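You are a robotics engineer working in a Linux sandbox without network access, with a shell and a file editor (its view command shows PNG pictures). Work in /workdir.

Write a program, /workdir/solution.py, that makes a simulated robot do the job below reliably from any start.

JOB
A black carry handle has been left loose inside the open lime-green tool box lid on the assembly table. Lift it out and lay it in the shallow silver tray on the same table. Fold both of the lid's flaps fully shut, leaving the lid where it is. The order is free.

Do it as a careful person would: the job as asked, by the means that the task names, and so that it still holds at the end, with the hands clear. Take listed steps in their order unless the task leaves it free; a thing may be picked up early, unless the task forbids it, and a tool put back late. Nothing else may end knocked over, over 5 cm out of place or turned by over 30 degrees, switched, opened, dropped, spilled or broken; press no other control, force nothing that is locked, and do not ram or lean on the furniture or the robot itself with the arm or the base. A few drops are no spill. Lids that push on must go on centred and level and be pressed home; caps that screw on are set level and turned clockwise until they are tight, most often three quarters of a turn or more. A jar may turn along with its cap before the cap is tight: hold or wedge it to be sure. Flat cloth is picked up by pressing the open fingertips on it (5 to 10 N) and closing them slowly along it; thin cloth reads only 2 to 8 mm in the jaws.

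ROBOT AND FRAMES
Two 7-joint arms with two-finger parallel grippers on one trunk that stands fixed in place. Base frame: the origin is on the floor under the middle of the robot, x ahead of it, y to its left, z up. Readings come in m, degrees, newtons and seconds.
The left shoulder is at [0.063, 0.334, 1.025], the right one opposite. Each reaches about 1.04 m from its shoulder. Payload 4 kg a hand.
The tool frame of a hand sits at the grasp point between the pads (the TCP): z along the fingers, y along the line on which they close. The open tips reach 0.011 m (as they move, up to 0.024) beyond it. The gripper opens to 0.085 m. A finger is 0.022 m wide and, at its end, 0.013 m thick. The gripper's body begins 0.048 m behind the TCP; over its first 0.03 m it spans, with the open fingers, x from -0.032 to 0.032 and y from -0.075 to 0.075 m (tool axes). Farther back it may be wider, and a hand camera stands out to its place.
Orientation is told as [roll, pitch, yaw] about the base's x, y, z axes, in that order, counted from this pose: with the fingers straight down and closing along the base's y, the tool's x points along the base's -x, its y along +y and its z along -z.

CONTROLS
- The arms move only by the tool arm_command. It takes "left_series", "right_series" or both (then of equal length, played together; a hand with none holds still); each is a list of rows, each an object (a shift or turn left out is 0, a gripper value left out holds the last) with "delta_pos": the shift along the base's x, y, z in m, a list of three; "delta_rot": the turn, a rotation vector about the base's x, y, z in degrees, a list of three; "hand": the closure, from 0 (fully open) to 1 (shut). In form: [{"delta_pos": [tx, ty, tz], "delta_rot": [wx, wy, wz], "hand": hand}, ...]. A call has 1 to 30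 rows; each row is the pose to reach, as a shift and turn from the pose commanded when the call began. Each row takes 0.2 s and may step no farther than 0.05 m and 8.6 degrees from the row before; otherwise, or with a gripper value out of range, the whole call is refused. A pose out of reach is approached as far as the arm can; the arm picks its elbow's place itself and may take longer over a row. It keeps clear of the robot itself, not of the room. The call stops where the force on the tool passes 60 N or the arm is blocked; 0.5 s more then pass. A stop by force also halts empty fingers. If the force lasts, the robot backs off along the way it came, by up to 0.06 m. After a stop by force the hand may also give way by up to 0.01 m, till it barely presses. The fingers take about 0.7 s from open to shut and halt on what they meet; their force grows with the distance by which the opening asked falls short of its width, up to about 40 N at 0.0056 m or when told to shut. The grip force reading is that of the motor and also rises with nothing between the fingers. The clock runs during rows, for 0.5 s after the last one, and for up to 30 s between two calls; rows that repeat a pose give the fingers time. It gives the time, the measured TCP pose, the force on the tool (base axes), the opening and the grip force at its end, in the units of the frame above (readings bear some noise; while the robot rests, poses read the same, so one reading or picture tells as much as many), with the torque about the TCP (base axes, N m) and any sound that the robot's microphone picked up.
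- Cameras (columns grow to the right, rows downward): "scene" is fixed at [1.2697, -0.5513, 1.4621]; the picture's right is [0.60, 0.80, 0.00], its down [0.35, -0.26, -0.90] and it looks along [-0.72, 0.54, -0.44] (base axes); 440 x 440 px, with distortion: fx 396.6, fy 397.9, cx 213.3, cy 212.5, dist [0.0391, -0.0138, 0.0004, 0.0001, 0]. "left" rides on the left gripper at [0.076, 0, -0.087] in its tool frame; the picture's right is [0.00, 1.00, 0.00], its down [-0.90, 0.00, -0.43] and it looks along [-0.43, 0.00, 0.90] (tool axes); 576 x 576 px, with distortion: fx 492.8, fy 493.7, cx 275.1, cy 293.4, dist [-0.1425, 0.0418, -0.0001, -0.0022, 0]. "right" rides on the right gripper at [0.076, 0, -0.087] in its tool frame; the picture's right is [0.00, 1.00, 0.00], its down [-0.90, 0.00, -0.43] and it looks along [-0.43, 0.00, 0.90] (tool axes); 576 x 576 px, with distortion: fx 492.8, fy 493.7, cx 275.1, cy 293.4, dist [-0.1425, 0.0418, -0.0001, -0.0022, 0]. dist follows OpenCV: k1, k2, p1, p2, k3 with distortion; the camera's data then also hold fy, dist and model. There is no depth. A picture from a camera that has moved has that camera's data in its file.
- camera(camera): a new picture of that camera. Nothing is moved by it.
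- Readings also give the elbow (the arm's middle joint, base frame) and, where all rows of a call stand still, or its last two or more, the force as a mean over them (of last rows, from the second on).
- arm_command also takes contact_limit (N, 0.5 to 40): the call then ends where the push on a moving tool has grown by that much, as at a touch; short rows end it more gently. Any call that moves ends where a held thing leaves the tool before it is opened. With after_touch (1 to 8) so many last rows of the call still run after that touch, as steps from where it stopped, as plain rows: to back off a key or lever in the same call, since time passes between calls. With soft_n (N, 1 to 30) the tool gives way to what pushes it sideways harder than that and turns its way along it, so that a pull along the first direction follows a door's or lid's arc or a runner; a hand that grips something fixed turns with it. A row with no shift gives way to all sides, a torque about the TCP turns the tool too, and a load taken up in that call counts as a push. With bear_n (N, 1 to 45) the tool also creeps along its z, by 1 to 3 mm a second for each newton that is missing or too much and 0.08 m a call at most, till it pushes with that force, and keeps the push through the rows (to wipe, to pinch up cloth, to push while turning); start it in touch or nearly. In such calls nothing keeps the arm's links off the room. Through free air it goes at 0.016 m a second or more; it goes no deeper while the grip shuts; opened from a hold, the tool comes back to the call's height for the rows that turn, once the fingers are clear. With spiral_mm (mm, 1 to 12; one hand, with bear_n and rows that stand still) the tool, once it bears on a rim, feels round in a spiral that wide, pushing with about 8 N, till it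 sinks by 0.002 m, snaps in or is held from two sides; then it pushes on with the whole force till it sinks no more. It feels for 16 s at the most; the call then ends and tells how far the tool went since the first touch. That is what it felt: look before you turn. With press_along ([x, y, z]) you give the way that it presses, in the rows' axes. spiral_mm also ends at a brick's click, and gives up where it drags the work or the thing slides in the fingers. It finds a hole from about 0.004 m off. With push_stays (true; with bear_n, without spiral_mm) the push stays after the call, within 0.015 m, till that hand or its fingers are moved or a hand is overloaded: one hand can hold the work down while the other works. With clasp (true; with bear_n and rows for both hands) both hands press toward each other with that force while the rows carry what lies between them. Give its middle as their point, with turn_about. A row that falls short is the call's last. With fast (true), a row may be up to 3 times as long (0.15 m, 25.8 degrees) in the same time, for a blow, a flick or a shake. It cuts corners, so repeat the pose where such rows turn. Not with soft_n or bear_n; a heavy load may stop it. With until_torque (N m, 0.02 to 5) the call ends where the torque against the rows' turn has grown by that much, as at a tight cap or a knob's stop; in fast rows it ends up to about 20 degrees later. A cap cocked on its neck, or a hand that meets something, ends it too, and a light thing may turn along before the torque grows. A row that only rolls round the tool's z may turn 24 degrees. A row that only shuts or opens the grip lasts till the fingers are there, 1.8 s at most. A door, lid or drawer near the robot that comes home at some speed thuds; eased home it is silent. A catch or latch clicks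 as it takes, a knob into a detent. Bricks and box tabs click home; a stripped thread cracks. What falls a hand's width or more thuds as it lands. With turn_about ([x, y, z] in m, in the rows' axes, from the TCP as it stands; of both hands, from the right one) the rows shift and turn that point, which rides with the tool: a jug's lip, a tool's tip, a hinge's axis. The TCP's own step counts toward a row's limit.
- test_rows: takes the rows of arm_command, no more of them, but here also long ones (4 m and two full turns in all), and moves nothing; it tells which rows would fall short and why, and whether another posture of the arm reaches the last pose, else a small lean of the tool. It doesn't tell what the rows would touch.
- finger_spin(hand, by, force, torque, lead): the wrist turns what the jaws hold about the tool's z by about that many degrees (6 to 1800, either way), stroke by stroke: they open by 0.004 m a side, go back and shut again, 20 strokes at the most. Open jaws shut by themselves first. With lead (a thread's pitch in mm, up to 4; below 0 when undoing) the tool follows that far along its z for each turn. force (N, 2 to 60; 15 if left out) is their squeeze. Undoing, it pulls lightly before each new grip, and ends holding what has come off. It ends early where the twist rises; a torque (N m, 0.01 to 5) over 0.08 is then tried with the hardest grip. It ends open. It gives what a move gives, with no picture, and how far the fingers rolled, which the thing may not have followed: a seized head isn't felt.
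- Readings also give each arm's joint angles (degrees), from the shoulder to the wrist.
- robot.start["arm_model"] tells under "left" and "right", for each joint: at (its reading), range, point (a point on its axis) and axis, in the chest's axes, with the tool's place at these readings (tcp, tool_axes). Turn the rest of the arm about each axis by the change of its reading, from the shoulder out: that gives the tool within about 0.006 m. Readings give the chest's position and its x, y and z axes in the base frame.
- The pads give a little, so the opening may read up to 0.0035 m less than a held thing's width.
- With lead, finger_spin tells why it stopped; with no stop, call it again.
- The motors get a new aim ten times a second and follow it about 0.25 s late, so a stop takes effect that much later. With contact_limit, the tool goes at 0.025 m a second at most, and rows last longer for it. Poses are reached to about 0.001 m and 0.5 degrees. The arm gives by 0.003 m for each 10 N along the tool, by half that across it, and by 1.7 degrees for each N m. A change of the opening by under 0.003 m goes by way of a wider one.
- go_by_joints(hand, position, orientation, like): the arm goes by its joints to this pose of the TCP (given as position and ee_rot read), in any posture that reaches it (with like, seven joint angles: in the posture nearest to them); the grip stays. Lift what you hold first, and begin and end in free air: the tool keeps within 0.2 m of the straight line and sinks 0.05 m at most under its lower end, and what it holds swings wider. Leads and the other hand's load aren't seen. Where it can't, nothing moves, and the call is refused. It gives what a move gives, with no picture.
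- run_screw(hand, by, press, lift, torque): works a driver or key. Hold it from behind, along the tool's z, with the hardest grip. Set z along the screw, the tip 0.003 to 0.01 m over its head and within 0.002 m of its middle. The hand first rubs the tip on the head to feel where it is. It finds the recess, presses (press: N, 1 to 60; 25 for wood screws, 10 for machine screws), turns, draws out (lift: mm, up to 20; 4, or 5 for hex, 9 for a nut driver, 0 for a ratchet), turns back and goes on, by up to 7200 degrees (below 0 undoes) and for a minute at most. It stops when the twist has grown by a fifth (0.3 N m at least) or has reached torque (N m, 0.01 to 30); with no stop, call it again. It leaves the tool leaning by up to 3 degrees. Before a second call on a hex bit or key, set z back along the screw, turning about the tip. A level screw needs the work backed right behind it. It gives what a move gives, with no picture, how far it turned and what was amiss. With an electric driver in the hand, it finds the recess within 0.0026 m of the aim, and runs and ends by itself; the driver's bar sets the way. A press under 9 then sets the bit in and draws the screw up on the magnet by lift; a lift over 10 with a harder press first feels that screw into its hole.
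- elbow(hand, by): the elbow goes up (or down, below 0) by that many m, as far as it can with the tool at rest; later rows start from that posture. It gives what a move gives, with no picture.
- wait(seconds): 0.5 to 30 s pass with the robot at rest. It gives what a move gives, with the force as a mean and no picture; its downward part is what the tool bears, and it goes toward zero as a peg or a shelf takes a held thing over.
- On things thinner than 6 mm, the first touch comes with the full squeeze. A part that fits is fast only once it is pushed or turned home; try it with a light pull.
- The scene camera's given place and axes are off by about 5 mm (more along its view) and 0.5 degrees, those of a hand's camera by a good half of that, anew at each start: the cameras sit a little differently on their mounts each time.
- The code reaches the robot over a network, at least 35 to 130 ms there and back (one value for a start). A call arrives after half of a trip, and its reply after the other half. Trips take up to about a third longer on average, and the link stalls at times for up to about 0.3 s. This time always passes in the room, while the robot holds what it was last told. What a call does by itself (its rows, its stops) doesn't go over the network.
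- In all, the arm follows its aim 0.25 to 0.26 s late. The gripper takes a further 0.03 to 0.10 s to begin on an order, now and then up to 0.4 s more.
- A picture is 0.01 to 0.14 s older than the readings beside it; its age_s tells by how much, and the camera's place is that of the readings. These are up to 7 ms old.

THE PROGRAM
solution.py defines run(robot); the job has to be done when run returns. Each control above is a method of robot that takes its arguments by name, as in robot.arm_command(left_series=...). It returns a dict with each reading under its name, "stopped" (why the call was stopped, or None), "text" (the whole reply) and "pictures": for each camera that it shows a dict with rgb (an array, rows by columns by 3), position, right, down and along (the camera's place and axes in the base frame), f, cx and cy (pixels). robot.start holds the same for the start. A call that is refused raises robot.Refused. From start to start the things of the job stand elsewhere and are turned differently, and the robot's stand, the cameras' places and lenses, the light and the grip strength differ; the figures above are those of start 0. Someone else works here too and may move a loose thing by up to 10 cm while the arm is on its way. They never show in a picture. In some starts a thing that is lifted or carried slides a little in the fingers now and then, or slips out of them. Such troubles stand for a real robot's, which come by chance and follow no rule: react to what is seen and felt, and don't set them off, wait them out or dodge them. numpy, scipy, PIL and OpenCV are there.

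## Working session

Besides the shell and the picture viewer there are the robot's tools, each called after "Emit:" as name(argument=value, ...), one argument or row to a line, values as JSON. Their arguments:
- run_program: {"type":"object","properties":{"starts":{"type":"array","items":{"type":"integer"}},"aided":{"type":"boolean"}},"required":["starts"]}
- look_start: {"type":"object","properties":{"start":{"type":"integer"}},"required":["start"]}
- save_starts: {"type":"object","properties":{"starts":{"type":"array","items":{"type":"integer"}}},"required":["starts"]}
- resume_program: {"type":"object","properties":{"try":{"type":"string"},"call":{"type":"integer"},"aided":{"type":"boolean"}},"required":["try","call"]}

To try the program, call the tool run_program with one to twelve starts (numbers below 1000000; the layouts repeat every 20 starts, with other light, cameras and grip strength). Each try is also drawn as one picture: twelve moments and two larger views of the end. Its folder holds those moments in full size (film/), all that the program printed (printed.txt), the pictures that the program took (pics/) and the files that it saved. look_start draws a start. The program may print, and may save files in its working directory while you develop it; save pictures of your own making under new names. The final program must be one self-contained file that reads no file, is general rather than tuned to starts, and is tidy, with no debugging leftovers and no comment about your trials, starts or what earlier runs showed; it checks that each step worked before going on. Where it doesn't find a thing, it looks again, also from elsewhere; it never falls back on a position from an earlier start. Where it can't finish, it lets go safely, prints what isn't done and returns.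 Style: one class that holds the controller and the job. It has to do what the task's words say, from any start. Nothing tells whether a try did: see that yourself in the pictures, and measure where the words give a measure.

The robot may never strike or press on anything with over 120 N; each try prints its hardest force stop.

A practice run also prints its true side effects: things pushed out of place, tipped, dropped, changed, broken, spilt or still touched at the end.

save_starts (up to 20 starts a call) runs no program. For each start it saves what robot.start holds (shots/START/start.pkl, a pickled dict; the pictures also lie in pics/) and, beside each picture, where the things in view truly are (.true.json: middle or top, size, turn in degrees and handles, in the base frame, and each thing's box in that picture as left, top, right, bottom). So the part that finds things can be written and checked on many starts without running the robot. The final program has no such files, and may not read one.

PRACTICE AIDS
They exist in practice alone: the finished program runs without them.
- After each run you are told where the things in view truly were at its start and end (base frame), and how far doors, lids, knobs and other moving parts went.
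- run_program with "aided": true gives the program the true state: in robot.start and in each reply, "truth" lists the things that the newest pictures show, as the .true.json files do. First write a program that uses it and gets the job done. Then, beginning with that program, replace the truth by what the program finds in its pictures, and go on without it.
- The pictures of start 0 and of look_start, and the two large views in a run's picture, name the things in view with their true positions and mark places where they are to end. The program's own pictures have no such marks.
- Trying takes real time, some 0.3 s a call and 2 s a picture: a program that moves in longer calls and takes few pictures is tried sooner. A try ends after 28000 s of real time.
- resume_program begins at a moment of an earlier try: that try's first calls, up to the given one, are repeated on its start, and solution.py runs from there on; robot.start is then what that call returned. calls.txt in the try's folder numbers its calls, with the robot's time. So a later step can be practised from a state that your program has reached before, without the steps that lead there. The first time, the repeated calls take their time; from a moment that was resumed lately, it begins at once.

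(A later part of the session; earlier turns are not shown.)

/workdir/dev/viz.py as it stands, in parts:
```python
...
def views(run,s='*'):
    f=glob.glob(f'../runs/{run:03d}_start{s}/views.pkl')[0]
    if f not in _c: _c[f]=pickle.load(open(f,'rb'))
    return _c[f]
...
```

Emit:
run_program(
  starts=[111,114,16,13,3,8],
  aided=true,
)

```text
start 111: the program ran to its end; ended at 291 s after 116 calls; force stops 0; side effects: none; picture: runs/043_start111/film.png
truly, at the start (base frame, m): carry handle middle [0.69, -0.155, 0.97], turned -90.0 degrees; weighing tray top [0.735, 0.584, 0.854], turned 175.0 degrees; left flap of lid number one middle [0.753, -0.105, 1.03], turned to 91.0 degrees (shut 0.0, open 98.0); right flap of lid number one middle [0.753, -0.353, 1.03], turned to 88.0 degrees (shut 0.0, open 98.0); left closing rod middle [0.598, -0.068, 0.981], turned to -0.0 degrees (shut 0.0, open 80.0); right closing rod middle [0.598, -0.393, 0.981], turned to -0.0 degrees (shut 0.0, open 80.0)
truly, at the end (base frame, m): carry handle middle [0.737, 0.58, 0.868], turned 85.0 degrees; weighing tray top [0.735, 0.584, 0.854], turned 175.0 degrees; left flap of lid number one middle [0.753, -0.151, 0.986], turned to -0.0 degrees (shut 0.0, open 98.0); right flap of lid number one middle [0.753, -0.31, 0.986], turned to -0.0 degrees (shut 0.0, open 98.0); right closing rod middle [0.598, -0.393, 0.981], turned to -0.0 degrees (shut 0.0, open 80.0); left closing rod middle [0.598, -0.068, 0.981], turned to -0.0 degrees (shut 0.0, open 80.0); tool box lid number one middle [0.752, -0.23, 0.967], turned -90.0 degrees
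truly, parts that move: left flap of lid number one turns from 0 (shut) to 98 (open) degrees: 91 at the start, -0 to 91 on the way, -0 at the end; right flap of lid number one turns from 0 (shut) to 98 (open) degrees: 88 at the start, -0 to 88.1 on the way, -0 at the end; left closing rod turns from 0 (shut) to 80 (open) degrees: -0 at the start, -0 to -0 on the way, -0 at the end; right closing rod turns from 0 (shut) to 80 (open) degrees: -0 at the start, -0 to -0 on the way, -0 at the end; left press ram slides from 0 (shut) to 50 (open) mm: 0 at the start, 0 to 0 on the way, 0 at the end; right press ram slides from 0 (shut) to 50 (open) mm: 0 at the start, 0 to 0 on the way, 0 at the end
Done.

start 114: the program ran to its end; ended at 297 s after 116 calls; force stops 0; side effects: none; picture: runs/043_start114/film.png
truly, at the start (base frame, m): carry handle middle [0.69, -0.205, 0.97], turned -90.0 degrees; left flap of lid number one middle [0.753, -0.155, 1.03], turned to 91.0 degrees (shut 0.0, open 98.0); right flap of lid number one middle [0.753, -0.403, 1.03], turned to 88.0 degrees (shut 0.0, open 98.0); left closing rod middle [0.598, -0.118, 0.981], turned to -0.0 degrees (shut 0.0, open 80.0); right closing rod middle [0.598, -0.443, 0.981], turned to -0.0 degrees (shut 0.0, open 80.0)
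truly, at the end (base frame, m): carry handle middle [0.616, 0.513, 0.868], turned 121.0 degrees; weighing tray top [0.615, 0.514, 0.854], turned -149.0 degrees; left flap of lid number one middle [0.754, -0.2, 0.986], turned to -0.0 degrees (shut 0.0, open 98.0); right flap of lid number one middle [0.754, -0.36, 0.986], turned to -0.0 degrees (shut 0.0, open 98.0); right closing rod middle [0.598, -0.443, 0.981], turned to -0.0 degrees (shut 0.0, open 80.0); left closing rod middle [0.598, -0.118, 0.981], turned to -0.0 degrees (shut 0.0, open 80.0); tool box lid number one middle [0.752, -0.279, 0.967], turned -90.0 degrees
truly, parts that move: left flap of lid number one turns from 0 (shut) to 98 (open) degrees: 91 at the start, -0 to 91 on the way, -0 at the end; right flap of lid number one turns from 0 (shut) to 98 (open) degrees: 88 at the start, -0 to 88.2 on the way, -0 at the end; left closing rod turns from 0 (shut) to 80 (open) degrees: -0 at the start, -0 to -0 on the way, -0 at the end; right closing rod turns from 0 (shut) to 80 (open) degrees: -0 at the start, -0 to -0 on the way, -0 at the end; left press ram slides from 0 (shut) to 50 (open) mm: 0 at the start, 0 to 0 on the way, 0 at the end; right press ram slides from 0 (shut) to 50 (open) mm: 0 at the start, 0 to 0 on the way, 0 at the end
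Done.

start 16: the program ran to its end; ended at 277 s after 112 calls; force stops 0; side effects: none; picture: runs/043_start16/film.png
truly, at the start (base frame, m): carry handle middle [0.64, -0.255, 0.97], turned -90.0 degrees; left flap of lid number one middle [0.703, -0.205, 1.03], turned to 91.0 degrees (shut 0.0, open 98.0); right flap of lid number one middle [0.703, -0.453, 1.03], turned to 88.0 degrees (shut 0.0, open 98.0); left closing rod middle [0.548, -0.168, 0.981], turned to -0.0 degrees (shut 0.0, open 80.0); right press ram middle [0.678, 0.164, 0.948], slid to 0.0 (shut 0.0, open 0.05); right closing rod middle [0.548, -0.493, 0.981], turned to -0.0 degrees (shut 0.0, open 80.0); tool box lid number one middle [0.702, -0.329, 0.967], turned -90.0 degrees
truly, at the end (base frame, m): carry handle middle [0.668, 0.528, 0.868], turned 82.0 degrees; weighing tray top [0.67, 0.557, 0.854], turned 172.0 degrees; left flap of lid number one middle [0.704, -0.25, 0.986], turned to -0.0 degrees (shut 0.0, open 98.0); right flap of lid number one middle [0.704, -0.409, 0.986], turned to -0.0 degrees (shut 0.0, open 98.0); left closing rod middle [0.548, -0.168, 0.981], turned to -0.0 degrees (shut 0.0, open 80.0); right closing rod middle [0.548, -0.493, 0.981], turned to -0.0 degrees (shut 0.0, open 80.0); tool box lid number one middle [0.702, -0.329, 0.967], turned -90.0 degrees
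truly, parts that move: left flap of lid number one turns from 0 (shut) to 98 (open) degrees: 91 at the start, -0 to 91 on the way, -0 at the end; right flap of lid number one turns from 0 (shut) to 98 (open) degrees: 88 at the start, -0 to 88 on the way, -0 at the end; left closing rod turns from 0 (shut) to 80 (open) degrees: -0 at the start, -0 to -0 on the way, -0 at the end; right press ram slides from 0 (shut) to 50 (open) mm: 0 at the start, 0 to 0 on the way, 0 at the end; right closing rod turns from 0 (shut) to 80 (open) degrees: -0 at the start, -0 to -0 on the way, -0 at the end; left press ram slides from 0 (shut) to 50 (open) mm: 0 at the start, 0 to 0 on the way, 0 at the end
Done.

start 13: the program ran to its end; ended at 249 s after 99 calls; force stops 0; side effects: none; picture: runs/043_start13/film.png
truly, at the start (base frame, m): carry handle middle [0.69, -0.255, 0.97], turned -90.0 degrees; left flap of lid number one middle [0.753, -0.205, 1.03], turned to 91.0 degrees (shut 0.0, open 98.0); right flap of lid number one middle [0.753, -0.453, 1.03], turned to 88.0 degrees (shut 0.0, open 98.0); left closing rod middle [0.598, -0.168, 0.981], turned to -0.0 degrees (shut 0.0, open 80.0); right closing rod middle [0.598, -0.493, 0.981], turned to -0.0 degrees (shut 0.0, open 80.0); right press ram middle [0.728, 0.164, 0.948], slid to 0.0 (shut 0.0, open 0.05)
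truly, at the end (base frame, m): carry handle middle [0.563, 0.513, 0.875], turned -129.0 degrees; weighing tray top [0.559, 0.51, 0.854], turned 141.0 degrees; left flap of lid number one middle [0.753, -0.25, 0.986], turned to -0.0 degrees (shut 0.0, open 98.0); right flap of lid number one middle [0.753, -0.409, 0.986], turned to -0.0 degrees (shut 0.0, open 98.0); left closing rod middle [0.598, -0.168, 0.981], turned to -0.0 degrees (shut 0.0, open 80.0); right closing rod middle [0.598, -0.493, 0.981], turned to -0.0 degrees (shut 0.0, open 80.0); tool box lid number one middle [0.752, -0.329, 0.967], turned -90.0 degrees; weighing tray middle [0.559, 0.51, 0.858], turned 141.0 degrees
truly, parts that move: left flap of lid number one turns from 0 (shut) to 98 (open) degrees: 91 at the start, -0 to 91 on the way, -0 at the end; right flap of lid number one turns from 0 (shut) to 98 (open) degrees: 88 at the start, -0 to 88.1 on the way, -0 at the end; left closing rod turns from 0 (shut) to 80 (open) degrees: -0 at the start, -0 to -0 on the way, -0 at the end; right closing rod turns from 0 (shut) to 80 (open) degrees: -0 at the start, -0 to -0 on the way, -0 at the end; right press ram slides from 0 (shut) to 50 (open) mm: 0 at the start, 0 to 0 on the way, 0 at the end; left press ram slides from 0 (shut) to 50 (open) mm: 0 at the start, 0 to 0 on the way, 0 at the end
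Done.

start 3: the program ran to its end; ended at 1120 s after 297 calls; force stops 0; side effects: none; picture: runs/043_start3/film.png
truly, at the start (base frame, m): carry handle middle [0.69, -0.255, 0.97], turned -90.0 degrees; left flap of lid number one middle [0.753, -0.205, 1.03], turned to 91.0 degrees (shut 0.0, open 98.0); right flap of lid number one middle [0.753, -0.453, 1.03], turned to 88.0 degrees (shut 0.0, open 98.0); left closing rod middle [0.598, -0.168, 0.981], turned to -0.0 degrees (shut 0.0, open 80.0); right press ram middle [0.728, 0.164, 0.948], slid to 0.0 (shut 0.0, open 0.05)
truly, at the end (base frame, m): carry handle middle [0.654, 0.613, 0.88], turned 73.0 degrees; weighing tray top [0.796, 0.527, 0.854], turned 142.0 degrees; left flap of lid number one middle [0.753, -0.252, 0.986], turned to -0.0 degrees (shut 0.0, open 98.0); right flap of lid number one middle [0.753, -0.411, 0.986], turned to -0.0 degrees (shut 0.0, open 98.0); left closing rod middle [0.598, -0.168, 0.981], turned to -0.0 degrees (shut 0.0, open 80.0); right closing rod middle [0.598, -0.493, 0.981], turned to -0.0 degrees (shut 0.0, open 80.0); tool box lid number one middle [0.752, -0.33, 0.967], turned -90.0 degrees
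truly, parts that move: left flap of lid number one turns from 0 (shut) to 98 (open) degrees: 91 at the start, -0 to 91 on the way, -0 at the end; right flap of lid number one turns from 0 (shut) to 98 (open) degrees: 88 at the start, -0 to 88.2 on the way, -0 at the end; left closing rod turns from 0 (shut) to 80 (open) degrees: -0 at the start, -0 to -0 on the way, -0 at the end; right press ram slides from 0 (shut) to 50 (open) mm: 0 at the start, 0 to 0 on the way, 0 at the end; right closing rod turns from 0 (shut) to 80 (open) degrees: -0 at the start, -0 to -0 on the way, -0 at the end; left press ram slides from 0 (shut) to 50 (open) mm: 0 at the start, 0 to 0.1 on the way, 0.1 at the end
Stopped: the handle could not be brought to the tray.
Not done: the handle is not in the tray.

start 8: the program ran to its end; ended at 418 s after 154 calls; force stops 0; side effects: none; picture: runs/043_start8/film.png
truly, at the start (base frame, m): carry handle middle [0.69, -0.255, 0.97], turned -90.0 degrees; weighing tray top [0.562, 0.349, 0.854], turned 30.0 degrees; left flap of lid number one middle [0.753, -0.205, 1.03], turned to 91.0 degrees (shut 0.0, open 98.0); right flap of lid number one middle [0.753, -0.453, 1.03], turned to 88.0 degrees (shut 0.0, open 98.0); left closing rod middle [0.598, -0.167, 0.981], turned to -0.0 degrees (shut 0.0, open 80.0); right closing rod middle [0.598, -0.493, 0.981], turned to -0.0 degrees (shut 0.0, open 80.0); right press ram middle [0.728, 0.164, 0.948], slid to 0.0 (shut 0.0, open 0.05)
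truly, at the end (base frame, m): carry handle middle [0.565, 0.348, 0.868], turned 120.0 degrees; weighing tray top [0.562, 0.349, 0.854], turned 30.0 degrees; left flap of lid number one middle [0.753, -0.251, 0.986], turned to -0.0 degrees (shut 0.0, open 98.0); right flap of lid number one middle [0.753, -0.41, 0.986], turned to -0.0 degrees (shut 0.0, open 98.0); left closing rod middle [0.598, -0.167, 0.981], turned to -0.0 degrees (shut 0.0, open 80.0); right closing rod middle [0.598, -0.493, 0.981], turned to -0.0 degrees (shut 0.0, open 80.0); tool box lid number one middle [0.752, -0.329, 0.967], turned -90.0 degrees; weighing tray middle [0.562, 0.349, 0.858], turned 30.0 degrees
truly, parts that move: left flap of lid number one turns from 0 (shut) to 98 (open) degrees: 91 at the start, -0 to 91.6 on the way, -0 at the end; right flap of lid number one turns from 0 (shut) to 98 (open) degrees: 88 at the start, -0 to 88 on the way, -0 at the end; left closing rod turns from 0 (shut) to 80 (open) degrees: -0 at the start, -0 to -0 on the way, -0 at the end; right closing rod turns from 0 (shut) to 80 (open) degrees: -0 at the start, -0 to -0 on the way, -0 at the end; right press ram slides from 0 (shut) to 50 (open) mm: 0 at the start, 0 to 0 on the way, 0 at the end; left press ram slides from 0 (shut) to 50 (open) mm: 0 at the start, 0 to 0 on the way, 0 at the end
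Done.
```

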